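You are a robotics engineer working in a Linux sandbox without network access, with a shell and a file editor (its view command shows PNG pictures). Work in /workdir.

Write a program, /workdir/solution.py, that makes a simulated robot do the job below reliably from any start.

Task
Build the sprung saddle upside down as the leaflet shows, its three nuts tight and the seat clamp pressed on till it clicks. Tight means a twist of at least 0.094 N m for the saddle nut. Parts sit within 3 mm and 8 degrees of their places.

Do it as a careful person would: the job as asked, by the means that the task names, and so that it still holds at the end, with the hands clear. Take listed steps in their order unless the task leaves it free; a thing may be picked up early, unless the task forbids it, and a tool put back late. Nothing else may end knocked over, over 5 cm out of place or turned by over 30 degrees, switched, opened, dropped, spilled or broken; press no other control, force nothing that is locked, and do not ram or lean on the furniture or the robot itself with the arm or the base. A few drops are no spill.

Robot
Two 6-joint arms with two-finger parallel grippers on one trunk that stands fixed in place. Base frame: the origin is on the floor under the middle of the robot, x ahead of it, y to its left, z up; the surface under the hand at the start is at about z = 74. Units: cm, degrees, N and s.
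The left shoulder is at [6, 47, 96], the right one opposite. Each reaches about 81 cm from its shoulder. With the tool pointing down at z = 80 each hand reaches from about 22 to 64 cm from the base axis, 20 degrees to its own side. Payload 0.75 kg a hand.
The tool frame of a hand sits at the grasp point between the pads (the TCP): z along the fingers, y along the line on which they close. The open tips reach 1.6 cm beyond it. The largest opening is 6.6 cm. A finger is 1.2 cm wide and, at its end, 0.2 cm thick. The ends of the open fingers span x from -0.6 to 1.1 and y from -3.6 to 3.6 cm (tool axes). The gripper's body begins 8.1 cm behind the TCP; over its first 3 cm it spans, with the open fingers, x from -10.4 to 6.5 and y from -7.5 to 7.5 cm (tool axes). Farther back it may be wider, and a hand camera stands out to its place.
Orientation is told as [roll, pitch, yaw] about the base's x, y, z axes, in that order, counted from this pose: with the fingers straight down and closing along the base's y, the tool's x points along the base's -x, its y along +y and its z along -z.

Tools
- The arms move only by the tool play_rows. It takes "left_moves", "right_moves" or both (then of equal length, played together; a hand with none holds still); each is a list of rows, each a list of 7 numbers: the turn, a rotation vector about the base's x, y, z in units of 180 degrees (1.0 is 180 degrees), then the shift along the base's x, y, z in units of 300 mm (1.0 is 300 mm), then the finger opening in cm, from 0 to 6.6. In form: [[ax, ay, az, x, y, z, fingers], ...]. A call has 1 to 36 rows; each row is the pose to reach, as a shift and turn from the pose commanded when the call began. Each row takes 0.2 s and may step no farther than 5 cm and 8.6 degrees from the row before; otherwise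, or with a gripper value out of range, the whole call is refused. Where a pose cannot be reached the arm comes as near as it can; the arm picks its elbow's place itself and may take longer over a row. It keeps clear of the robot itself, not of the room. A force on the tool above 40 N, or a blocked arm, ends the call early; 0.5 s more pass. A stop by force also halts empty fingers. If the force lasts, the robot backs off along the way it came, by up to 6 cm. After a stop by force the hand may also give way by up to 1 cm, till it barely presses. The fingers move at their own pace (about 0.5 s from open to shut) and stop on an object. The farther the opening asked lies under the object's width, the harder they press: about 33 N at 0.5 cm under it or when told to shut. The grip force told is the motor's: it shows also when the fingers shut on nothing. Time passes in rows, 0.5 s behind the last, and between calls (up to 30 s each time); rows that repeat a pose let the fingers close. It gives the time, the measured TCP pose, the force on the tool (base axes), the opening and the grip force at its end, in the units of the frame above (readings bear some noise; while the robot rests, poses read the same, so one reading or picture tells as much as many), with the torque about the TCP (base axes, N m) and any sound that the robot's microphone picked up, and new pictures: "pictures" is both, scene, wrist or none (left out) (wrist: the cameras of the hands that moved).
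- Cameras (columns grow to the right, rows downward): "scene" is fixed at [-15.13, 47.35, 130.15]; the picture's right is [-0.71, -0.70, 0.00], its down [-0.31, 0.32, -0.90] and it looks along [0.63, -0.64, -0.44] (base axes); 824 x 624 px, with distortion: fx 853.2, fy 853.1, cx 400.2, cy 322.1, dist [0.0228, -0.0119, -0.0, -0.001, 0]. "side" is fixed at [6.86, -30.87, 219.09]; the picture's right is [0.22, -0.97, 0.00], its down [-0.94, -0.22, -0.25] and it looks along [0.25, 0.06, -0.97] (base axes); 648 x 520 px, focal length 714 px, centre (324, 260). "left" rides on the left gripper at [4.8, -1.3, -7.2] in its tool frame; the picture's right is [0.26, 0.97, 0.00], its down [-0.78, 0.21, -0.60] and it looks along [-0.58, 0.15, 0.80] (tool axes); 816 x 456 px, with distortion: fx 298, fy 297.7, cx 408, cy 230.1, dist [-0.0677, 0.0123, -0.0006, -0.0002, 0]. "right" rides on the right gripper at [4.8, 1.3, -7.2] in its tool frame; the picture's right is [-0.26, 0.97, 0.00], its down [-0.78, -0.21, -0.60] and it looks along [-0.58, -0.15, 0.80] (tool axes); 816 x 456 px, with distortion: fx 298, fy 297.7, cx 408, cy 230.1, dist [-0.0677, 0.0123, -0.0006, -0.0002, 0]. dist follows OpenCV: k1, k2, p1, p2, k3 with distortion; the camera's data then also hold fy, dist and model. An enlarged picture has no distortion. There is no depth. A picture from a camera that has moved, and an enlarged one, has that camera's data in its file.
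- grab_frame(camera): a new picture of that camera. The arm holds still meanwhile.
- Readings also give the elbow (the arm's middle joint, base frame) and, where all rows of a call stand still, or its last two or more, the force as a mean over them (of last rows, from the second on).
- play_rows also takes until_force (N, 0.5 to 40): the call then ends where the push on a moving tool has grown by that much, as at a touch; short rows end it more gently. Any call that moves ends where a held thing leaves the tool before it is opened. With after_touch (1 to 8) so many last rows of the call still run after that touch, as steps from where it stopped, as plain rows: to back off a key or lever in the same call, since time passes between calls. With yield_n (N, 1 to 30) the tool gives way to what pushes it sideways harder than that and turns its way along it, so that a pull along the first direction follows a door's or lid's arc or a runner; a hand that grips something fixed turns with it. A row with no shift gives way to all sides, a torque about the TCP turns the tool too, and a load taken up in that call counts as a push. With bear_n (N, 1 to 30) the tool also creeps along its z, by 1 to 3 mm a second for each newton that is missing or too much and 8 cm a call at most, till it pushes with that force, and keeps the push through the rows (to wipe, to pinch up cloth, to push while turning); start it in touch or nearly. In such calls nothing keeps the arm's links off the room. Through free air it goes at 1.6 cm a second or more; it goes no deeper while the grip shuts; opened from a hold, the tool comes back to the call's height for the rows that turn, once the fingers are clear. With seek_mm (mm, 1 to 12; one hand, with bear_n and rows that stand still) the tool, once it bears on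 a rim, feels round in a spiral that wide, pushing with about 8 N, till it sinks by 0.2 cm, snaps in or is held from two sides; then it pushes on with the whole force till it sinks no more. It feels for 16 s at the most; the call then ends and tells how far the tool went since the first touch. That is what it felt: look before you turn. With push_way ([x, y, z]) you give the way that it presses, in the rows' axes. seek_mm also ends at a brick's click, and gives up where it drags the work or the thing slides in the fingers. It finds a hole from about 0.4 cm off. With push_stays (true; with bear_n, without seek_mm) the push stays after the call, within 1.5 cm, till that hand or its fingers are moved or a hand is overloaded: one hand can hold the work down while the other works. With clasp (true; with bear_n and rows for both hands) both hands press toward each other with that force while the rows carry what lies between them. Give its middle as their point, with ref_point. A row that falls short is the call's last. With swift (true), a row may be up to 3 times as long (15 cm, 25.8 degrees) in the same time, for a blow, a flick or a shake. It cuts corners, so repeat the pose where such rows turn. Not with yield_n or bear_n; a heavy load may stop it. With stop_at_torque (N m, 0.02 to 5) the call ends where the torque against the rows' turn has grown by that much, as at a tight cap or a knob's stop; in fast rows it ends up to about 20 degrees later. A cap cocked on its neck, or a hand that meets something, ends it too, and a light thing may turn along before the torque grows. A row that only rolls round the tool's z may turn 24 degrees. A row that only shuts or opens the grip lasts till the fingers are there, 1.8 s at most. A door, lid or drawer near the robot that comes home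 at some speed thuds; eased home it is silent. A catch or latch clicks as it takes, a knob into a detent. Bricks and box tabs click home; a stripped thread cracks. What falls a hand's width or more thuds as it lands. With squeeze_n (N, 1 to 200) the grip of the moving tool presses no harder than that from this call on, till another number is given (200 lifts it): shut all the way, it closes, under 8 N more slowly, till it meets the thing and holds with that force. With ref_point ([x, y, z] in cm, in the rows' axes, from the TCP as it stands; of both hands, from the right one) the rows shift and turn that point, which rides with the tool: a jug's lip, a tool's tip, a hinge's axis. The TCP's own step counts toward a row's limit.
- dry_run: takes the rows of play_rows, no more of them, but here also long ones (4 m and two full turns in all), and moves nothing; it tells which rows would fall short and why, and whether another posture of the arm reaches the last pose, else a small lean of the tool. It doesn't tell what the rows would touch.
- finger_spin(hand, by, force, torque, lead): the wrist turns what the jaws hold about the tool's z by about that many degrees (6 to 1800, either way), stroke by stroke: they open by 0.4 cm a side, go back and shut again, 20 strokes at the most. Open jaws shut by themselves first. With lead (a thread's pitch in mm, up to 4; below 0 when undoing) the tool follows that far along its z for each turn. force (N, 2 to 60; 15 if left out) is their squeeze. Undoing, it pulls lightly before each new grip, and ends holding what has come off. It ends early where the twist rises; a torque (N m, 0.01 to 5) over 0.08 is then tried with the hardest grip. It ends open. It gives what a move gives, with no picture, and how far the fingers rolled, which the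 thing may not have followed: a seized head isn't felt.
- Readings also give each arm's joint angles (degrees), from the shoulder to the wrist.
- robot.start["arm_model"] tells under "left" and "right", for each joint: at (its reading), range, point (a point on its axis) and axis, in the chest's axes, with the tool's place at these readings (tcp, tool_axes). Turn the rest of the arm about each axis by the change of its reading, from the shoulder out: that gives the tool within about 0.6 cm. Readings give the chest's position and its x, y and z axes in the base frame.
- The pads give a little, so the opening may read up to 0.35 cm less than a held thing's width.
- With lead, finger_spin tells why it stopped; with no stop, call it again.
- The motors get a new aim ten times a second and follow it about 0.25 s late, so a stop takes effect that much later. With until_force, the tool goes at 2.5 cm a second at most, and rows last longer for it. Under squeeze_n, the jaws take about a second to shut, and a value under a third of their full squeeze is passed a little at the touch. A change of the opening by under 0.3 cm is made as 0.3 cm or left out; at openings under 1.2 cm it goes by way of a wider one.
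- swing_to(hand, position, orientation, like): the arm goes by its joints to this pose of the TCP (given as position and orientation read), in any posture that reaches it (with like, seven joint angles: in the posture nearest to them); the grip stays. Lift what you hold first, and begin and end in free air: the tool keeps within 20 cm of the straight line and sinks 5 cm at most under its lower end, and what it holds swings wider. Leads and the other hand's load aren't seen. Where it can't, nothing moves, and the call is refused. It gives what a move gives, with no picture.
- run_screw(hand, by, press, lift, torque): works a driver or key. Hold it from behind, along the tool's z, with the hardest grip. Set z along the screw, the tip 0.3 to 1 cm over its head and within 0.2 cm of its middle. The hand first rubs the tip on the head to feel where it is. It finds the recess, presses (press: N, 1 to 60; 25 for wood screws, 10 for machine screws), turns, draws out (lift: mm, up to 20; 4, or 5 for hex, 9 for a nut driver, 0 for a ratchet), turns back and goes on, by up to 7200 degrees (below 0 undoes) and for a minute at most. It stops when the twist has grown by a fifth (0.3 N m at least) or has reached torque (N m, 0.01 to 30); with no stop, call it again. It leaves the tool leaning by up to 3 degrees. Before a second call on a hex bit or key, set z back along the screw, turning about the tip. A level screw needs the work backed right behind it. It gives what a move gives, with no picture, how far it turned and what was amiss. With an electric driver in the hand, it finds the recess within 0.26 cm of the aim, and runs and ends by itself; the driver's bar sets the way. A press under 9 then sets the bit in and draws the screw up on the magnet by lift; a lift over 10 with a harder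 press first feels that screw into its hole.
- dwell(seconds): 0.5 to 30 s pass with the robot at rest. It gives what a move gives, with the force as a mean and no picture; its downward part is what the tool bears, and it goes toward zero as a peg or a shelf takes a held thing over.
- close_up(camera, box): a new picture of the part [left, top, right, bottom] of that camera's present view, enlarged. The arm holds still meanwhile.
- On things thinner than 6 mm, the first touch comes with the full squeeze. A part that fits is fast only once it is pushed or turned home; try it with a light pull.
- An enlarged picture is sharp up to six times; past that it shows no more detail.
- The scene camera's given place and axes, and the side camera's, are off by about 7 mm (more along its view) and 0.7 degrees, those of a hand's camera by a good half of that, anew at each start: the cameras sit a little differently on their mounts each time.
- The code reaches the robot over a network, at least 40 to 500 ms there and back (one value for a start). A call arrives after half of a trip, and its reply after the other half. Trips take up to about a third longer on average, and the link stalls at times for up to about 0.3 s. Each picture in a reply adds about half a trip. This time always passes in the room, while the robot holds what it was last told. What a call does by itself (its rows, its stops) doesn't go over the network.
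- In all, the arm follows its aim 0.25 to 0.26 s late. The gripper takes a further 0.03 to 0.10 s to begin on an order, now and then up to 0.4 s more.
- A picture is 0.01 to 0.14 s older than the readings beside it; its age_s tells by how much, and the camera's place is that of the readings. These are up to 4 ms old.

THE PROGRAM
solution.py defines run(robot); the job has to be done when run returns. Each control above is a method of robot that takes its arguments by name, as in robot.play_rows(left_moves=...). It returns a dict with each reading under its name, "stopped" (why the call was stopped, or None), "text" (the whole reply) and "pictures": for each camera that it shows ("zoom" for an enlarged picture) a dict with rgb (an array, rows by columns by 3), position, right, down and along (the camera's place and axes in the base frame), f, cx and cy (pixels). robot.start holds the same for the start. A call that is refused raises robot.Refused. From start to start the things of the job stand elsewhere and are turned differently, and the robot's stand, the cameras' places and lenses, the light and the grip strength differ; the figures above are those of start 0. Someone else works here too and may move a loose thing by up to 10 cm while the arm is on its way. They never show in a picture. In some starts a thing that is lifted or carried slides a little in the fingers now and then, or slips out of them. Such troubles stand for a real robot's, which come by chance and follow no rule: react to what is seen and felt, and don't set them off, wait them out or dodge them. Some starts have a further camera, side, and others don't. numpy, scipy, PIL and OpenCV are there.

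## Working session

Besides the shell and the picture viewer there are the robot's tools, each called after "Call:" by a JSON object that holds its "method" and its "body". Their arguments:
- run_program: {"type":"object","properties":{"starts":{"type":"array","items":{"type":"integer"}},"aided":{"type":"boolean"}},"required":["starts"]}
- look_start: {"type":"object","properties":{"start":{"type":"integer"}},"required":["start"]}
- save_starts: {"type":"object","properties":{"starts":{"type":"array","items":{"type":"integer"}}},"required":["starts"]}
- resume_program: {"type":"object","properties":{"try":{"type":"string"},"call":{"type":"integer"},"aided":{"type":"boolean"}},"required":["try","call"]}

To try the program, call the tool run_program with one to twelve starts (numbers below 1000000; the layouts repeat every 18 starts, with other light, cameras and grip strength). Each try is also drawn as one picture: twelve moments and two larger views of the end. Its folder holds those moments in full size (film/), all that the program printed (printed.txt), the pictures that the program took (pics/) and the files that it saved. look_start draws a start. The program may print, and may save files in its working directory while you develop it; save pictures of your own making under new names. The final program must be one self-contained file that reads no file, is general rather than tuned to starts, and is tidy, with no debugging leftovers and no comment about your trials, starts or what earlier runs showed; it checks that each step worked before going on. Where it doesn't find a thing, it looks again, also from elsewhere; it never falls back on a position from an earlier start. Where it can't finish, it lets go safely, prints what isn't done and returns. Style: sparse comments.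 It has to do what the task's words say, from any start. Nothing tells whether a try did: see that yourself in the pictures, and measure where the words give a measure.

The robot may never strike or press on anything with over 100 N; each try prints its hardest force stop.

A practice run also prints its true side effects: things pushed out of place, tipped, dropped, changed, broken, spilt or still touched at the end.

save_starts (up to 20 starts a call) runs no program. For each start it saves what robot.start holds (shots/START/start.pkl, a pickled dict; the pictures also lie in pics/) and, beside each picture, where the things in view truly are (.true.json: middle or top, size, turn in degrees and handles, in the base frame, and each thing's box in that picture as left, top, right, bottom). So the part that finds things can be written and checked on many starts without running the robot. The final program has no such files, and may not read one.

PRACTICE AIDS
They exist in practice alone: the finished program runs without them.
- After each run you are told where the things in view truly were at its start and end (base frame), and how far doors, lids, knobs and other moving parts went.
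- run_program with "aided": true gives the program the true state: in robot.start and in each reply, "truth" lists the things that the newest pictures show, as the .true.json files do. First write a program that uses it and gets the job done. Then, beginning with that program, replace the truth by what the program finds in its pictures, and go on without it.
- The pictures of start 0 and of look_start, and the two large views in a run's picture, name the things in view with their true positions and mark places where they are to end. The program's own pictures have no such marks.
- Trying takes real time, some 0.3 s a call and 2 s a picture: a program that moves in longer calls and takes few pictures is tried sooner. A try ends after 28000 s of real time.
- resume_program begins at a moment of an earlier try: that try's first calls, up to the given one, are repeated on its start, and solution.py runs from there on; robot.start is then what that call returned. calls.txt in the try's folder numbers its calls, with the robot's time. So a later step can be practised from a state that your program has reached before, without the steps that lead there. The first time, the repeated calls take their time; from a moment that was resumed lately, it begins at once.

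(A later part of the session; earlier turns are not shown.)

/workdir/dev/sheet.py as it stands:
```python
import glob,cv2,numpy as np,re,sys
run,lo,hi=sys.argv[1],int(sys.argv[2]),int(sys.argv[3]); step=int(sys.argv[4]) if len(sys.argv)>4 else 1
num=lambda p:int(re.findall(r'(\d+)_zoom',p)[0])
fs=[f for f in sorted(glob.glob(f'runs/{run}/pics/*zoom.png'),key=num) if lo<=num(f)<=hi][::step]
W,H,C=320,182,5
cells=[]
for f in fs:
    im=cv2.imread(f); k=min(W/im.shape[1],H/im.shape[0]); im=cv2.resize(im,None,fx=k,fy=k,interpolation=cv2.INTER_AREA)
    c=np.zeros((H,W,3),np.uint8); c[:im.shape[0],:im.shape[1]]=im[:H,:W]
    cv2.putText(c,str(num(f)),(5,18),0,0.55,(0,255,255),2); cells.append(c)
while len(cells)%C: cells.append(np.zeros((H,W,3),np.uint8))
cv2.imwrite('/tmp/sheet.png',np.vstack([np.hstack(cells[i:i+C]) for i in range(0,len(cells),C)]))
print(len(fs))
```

View /tmp/ends.png

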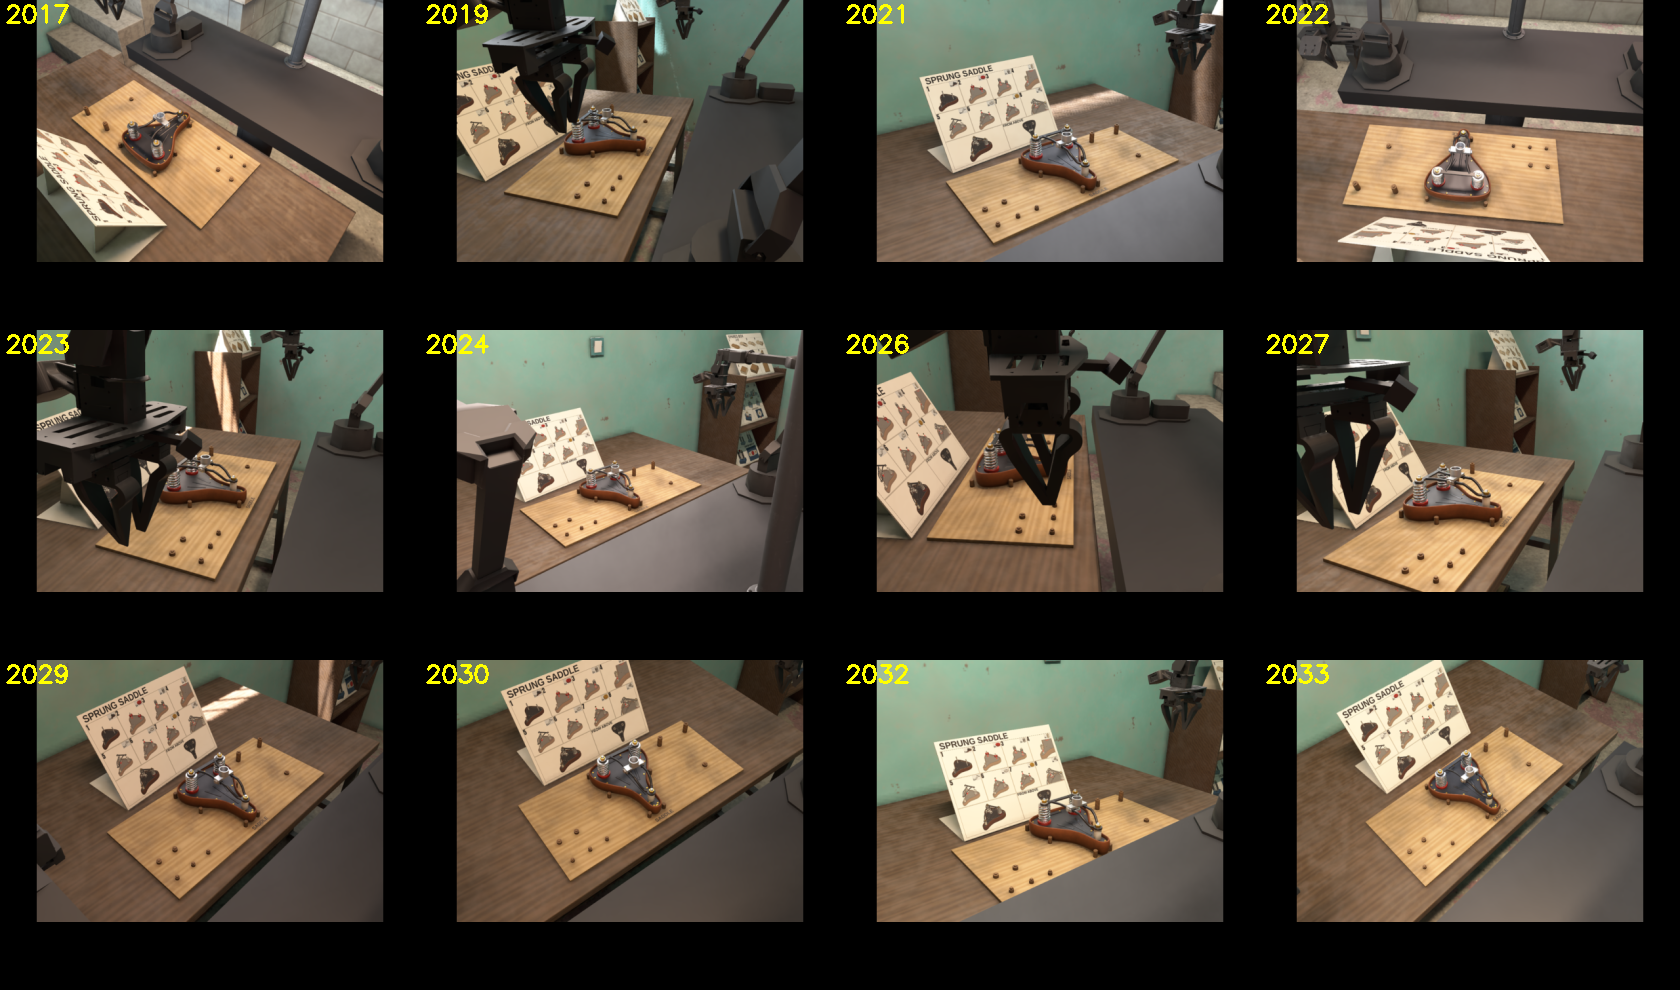

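View /tmp/s1.png

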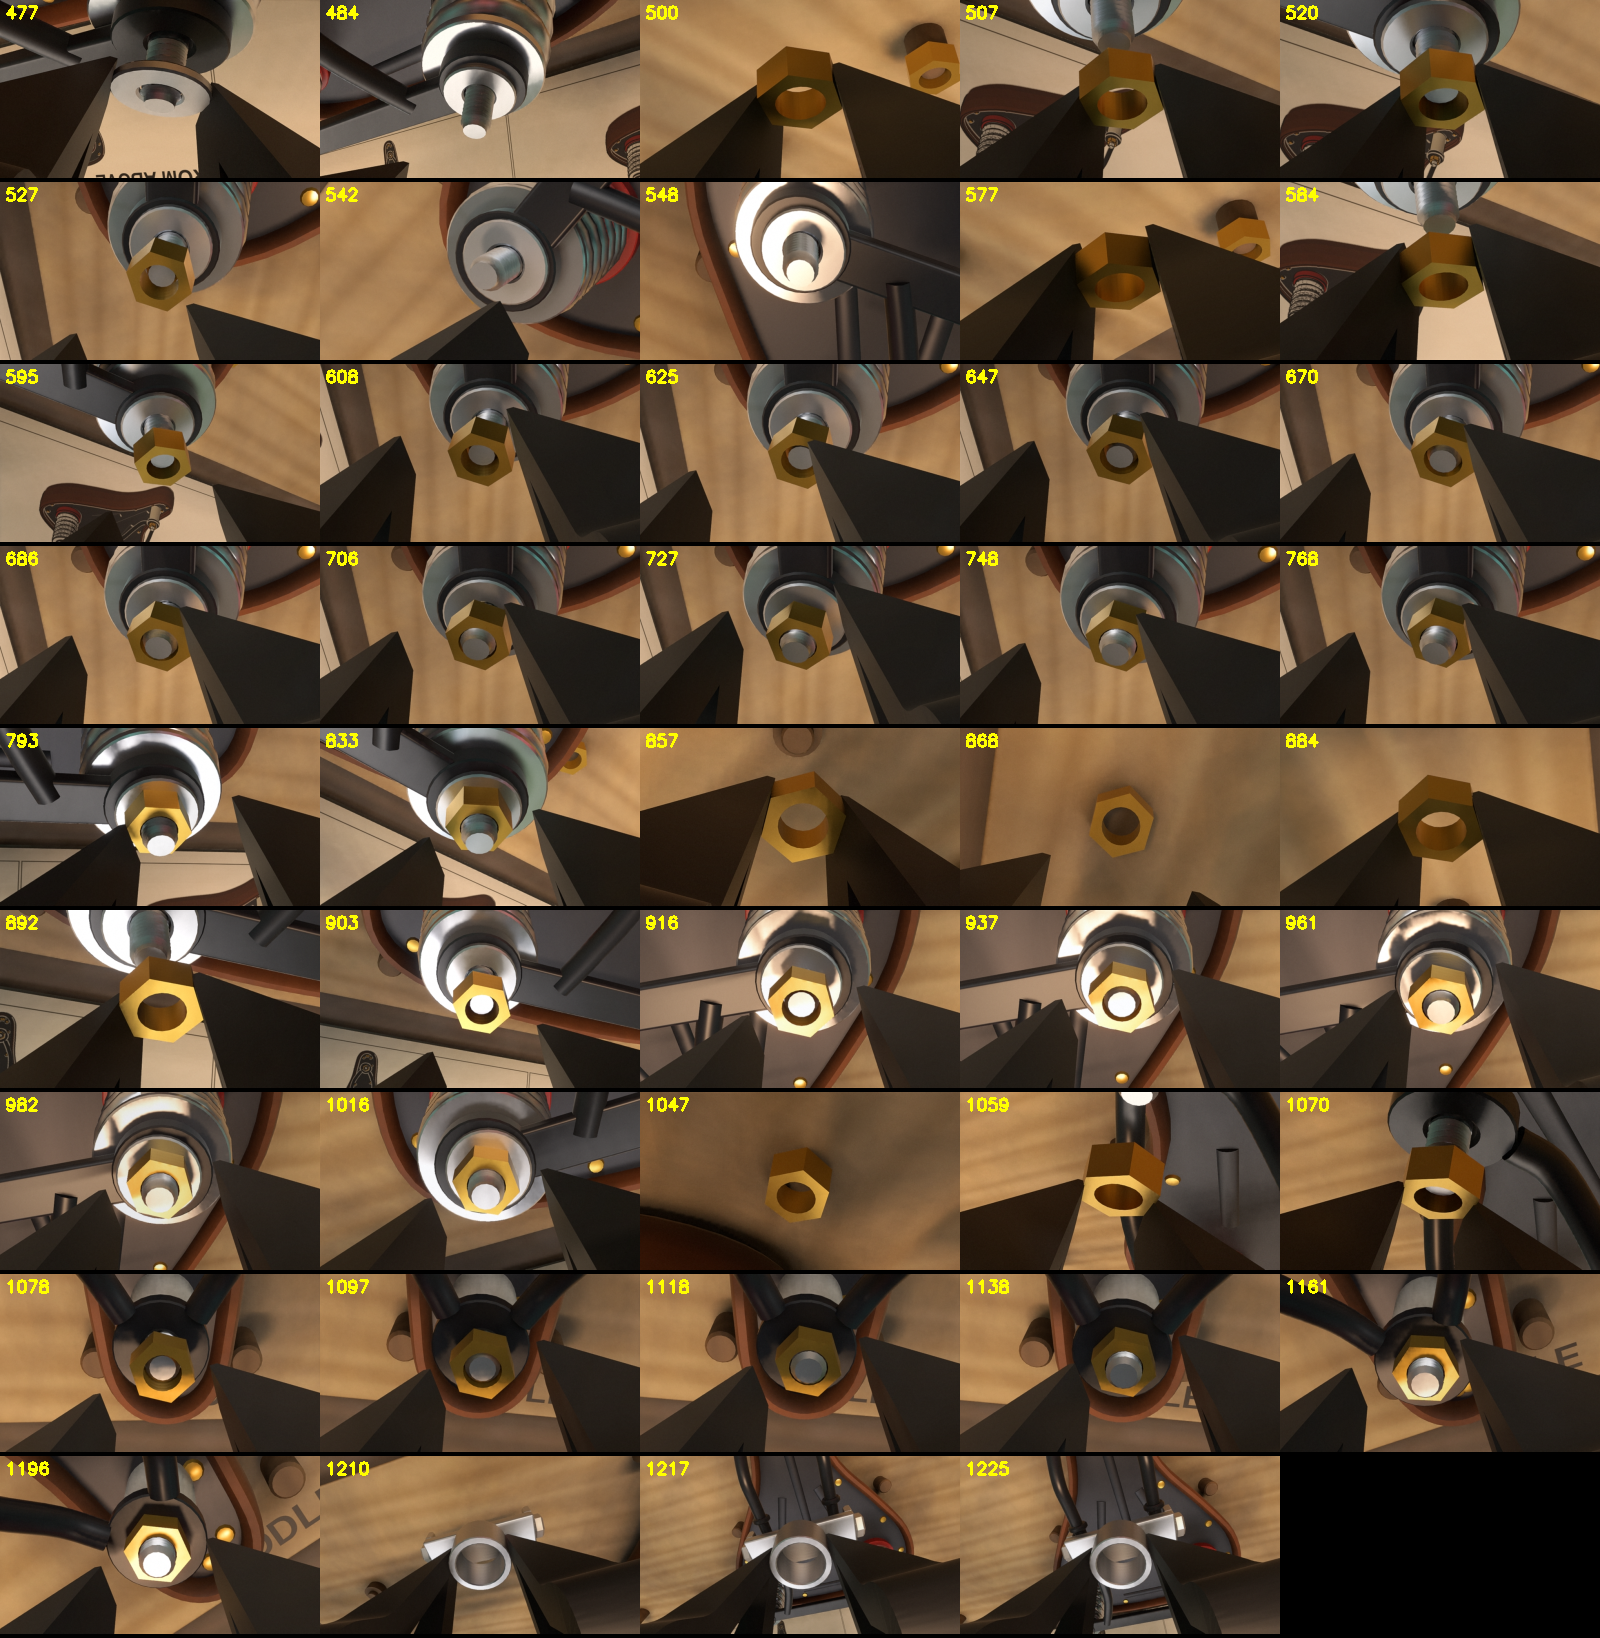

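View /tmp/s2.png

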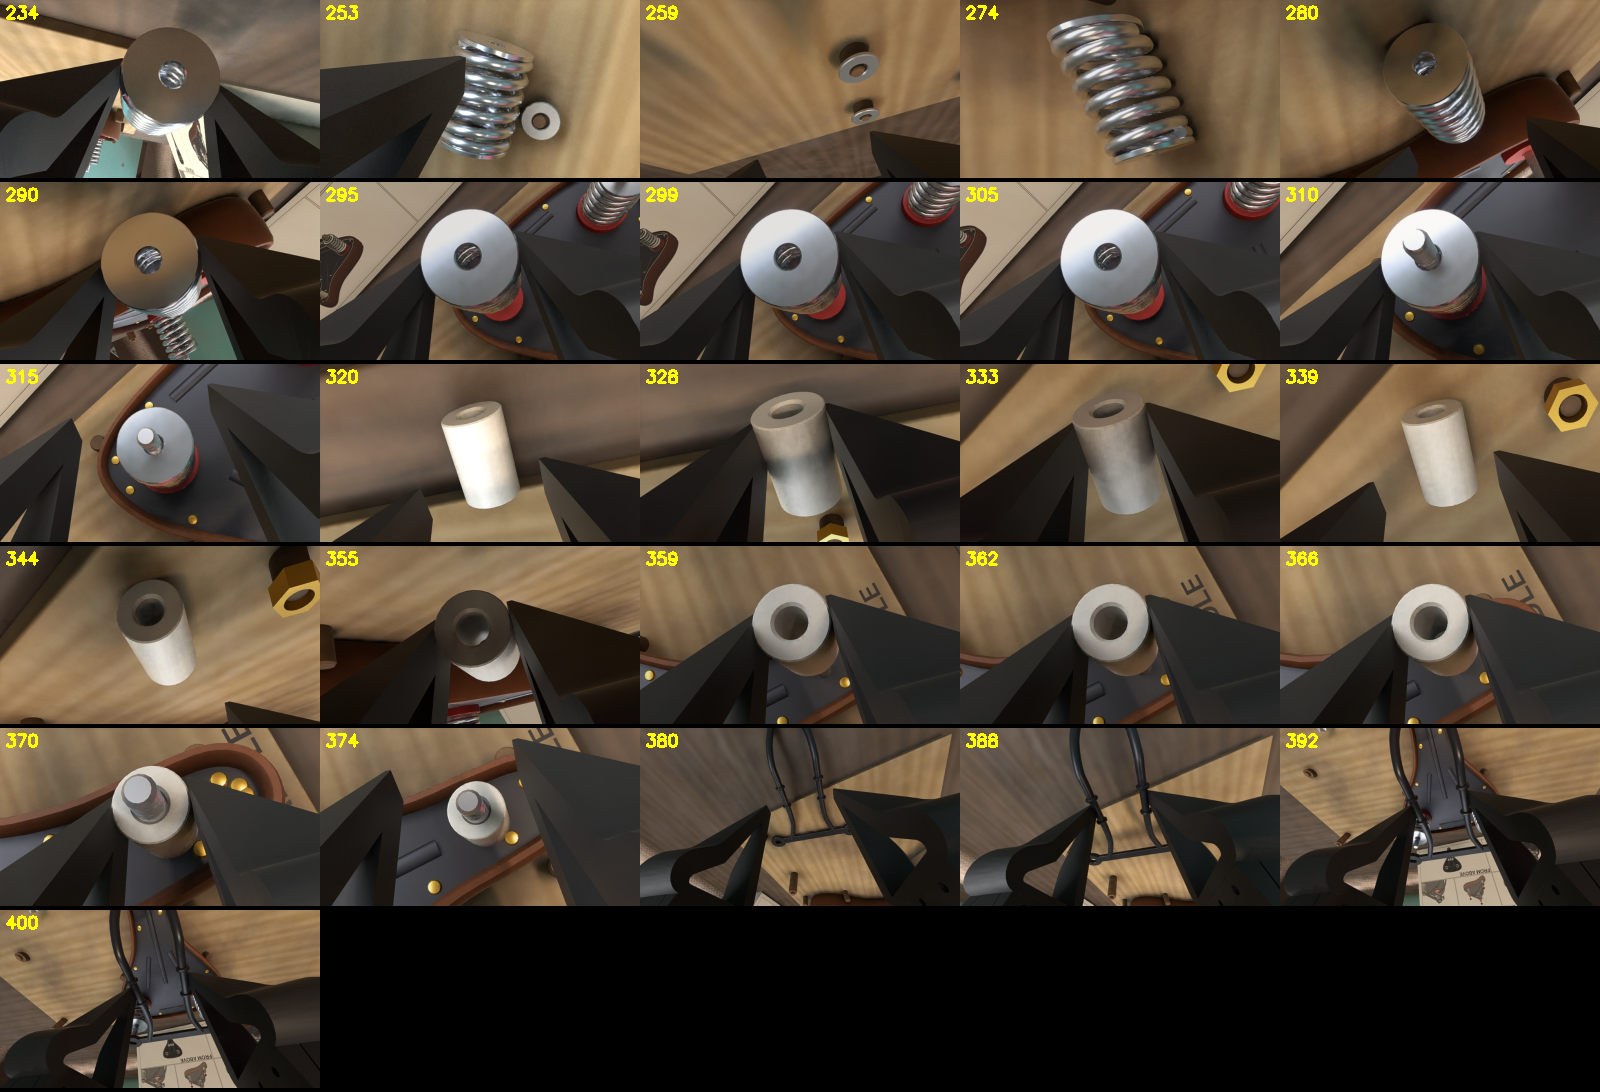

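View /tmp/s3.png

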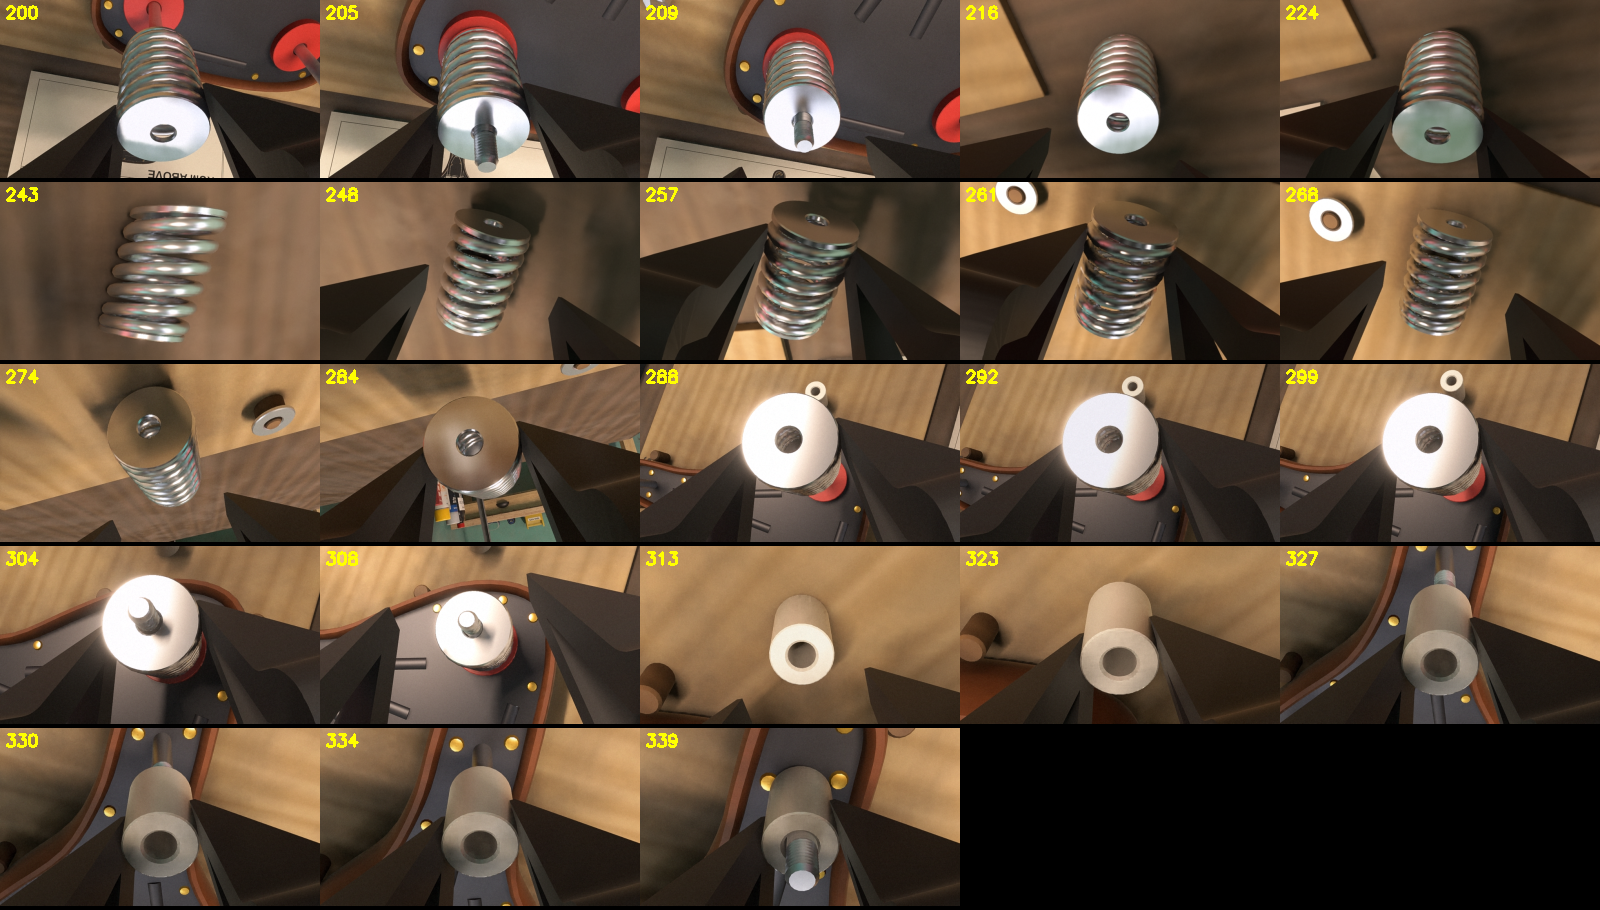

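```bash
cd /workdir && python dev/sheet.py 038_start2019 500 1300 && cp /tmp/sheet.png /tmp/s1.png; python dev/sheet.py 038_start2027 530 1050 && cp /tmp/sheet.png /tmp/s2.png; python -c "
import cv2
for f in ('/tmp/s1.png','/tmp/s2.png'):
    im=cv2.imread(f); cv2.imwrite(f,cv2.resize(im,None,fx=.65,fy=.65,interpolation=cv2.INTER_AREA))"
```

```text
65
54
```

View /tmp/s1.png

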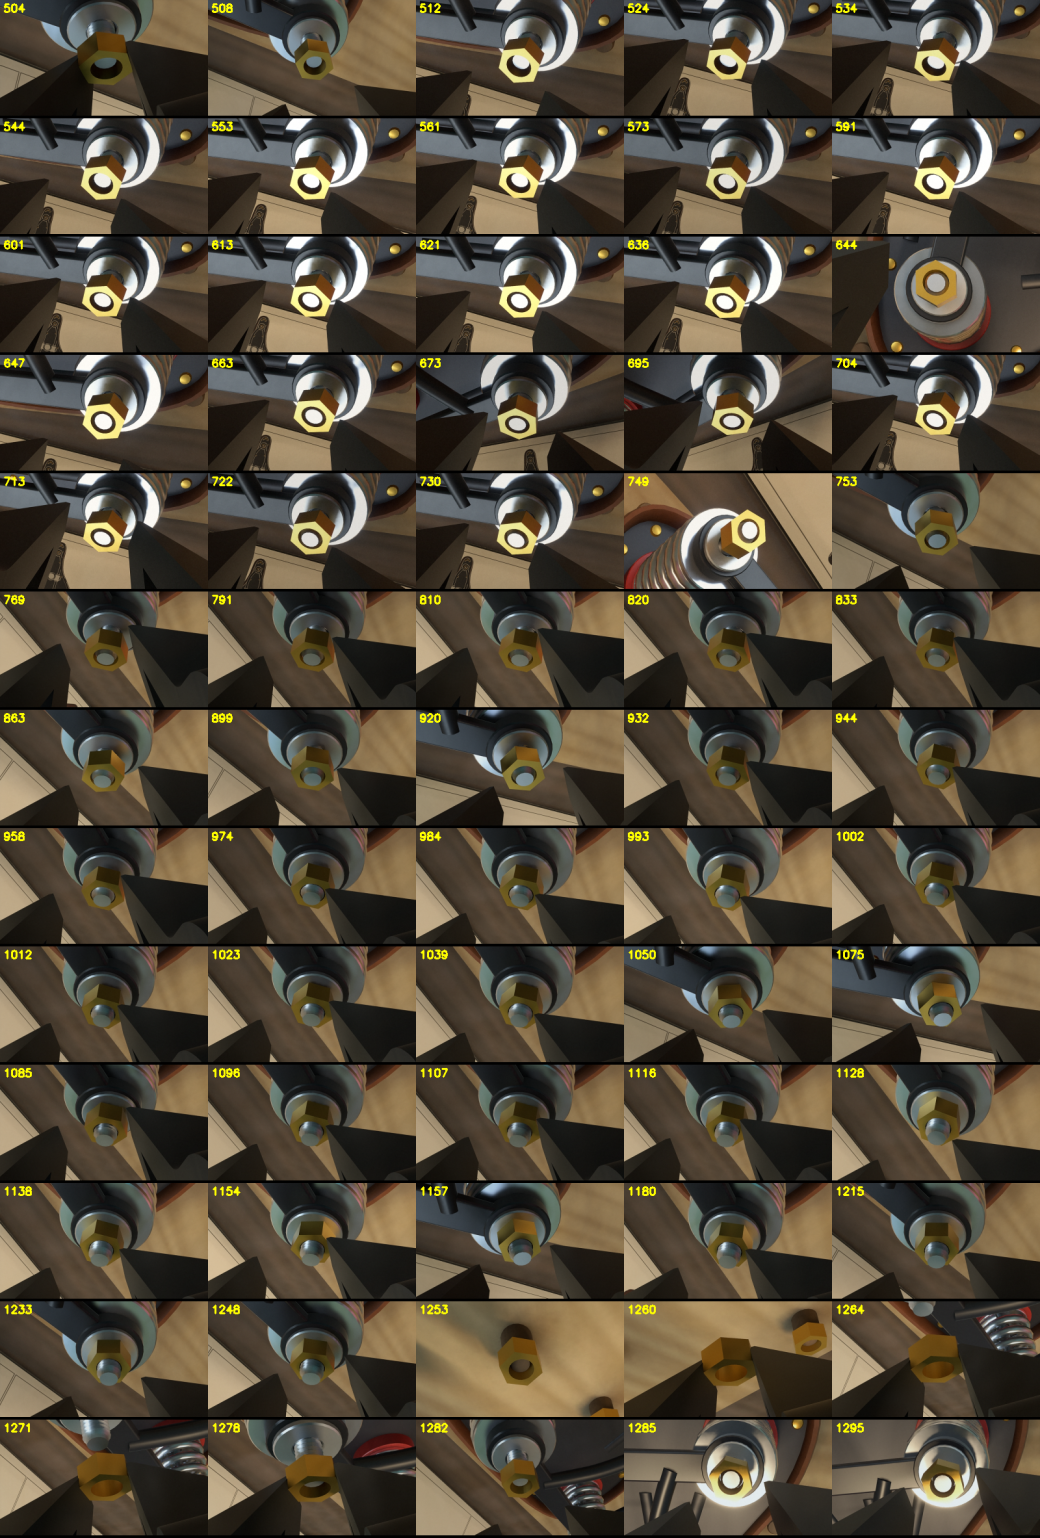

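View /tmp/s2.png

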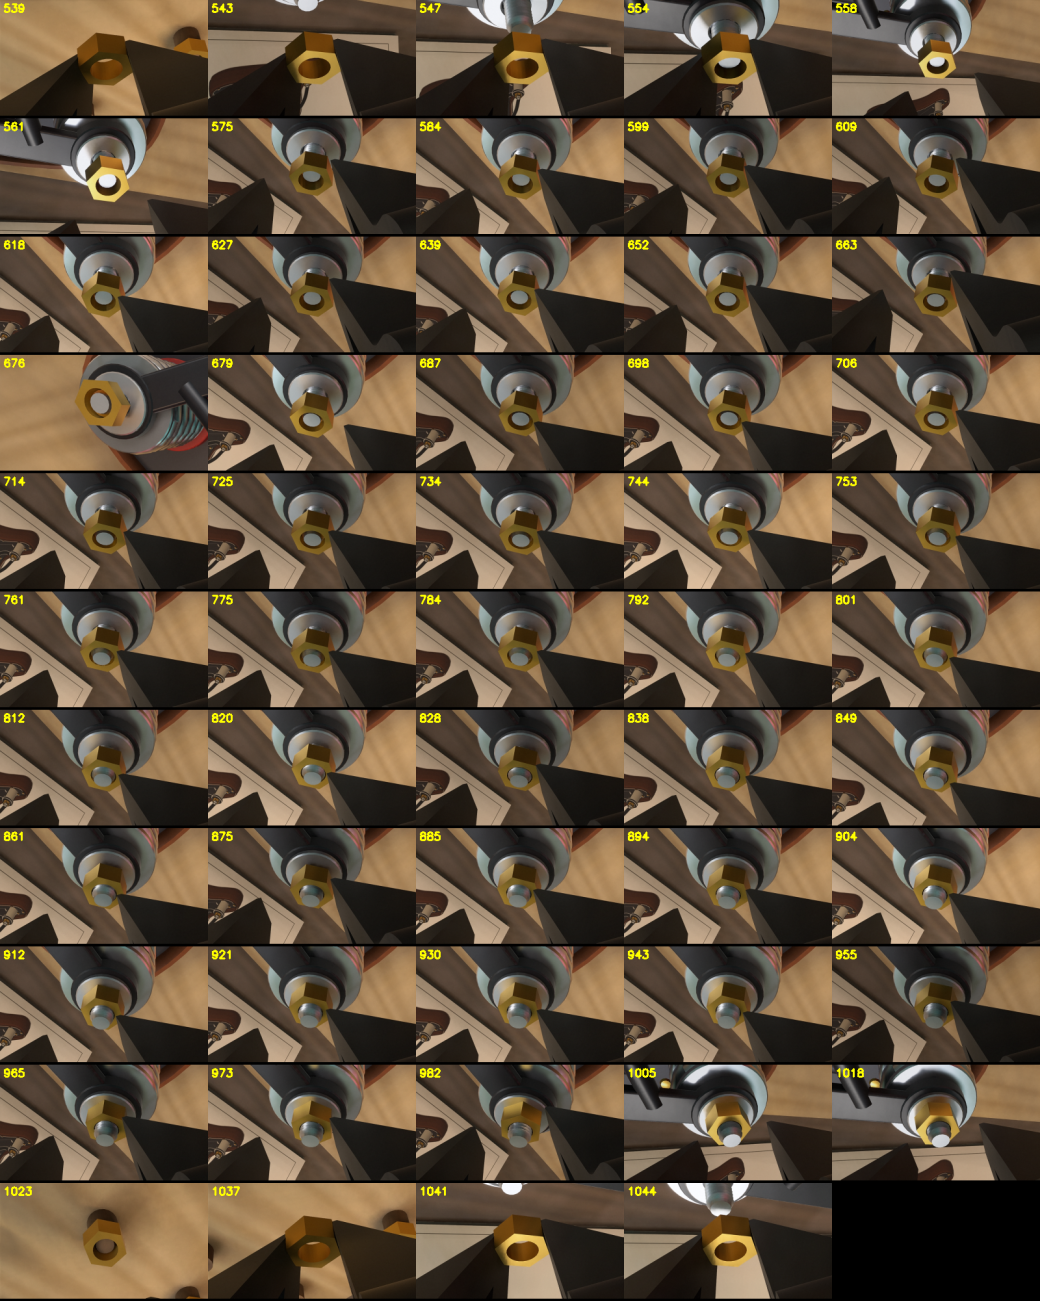

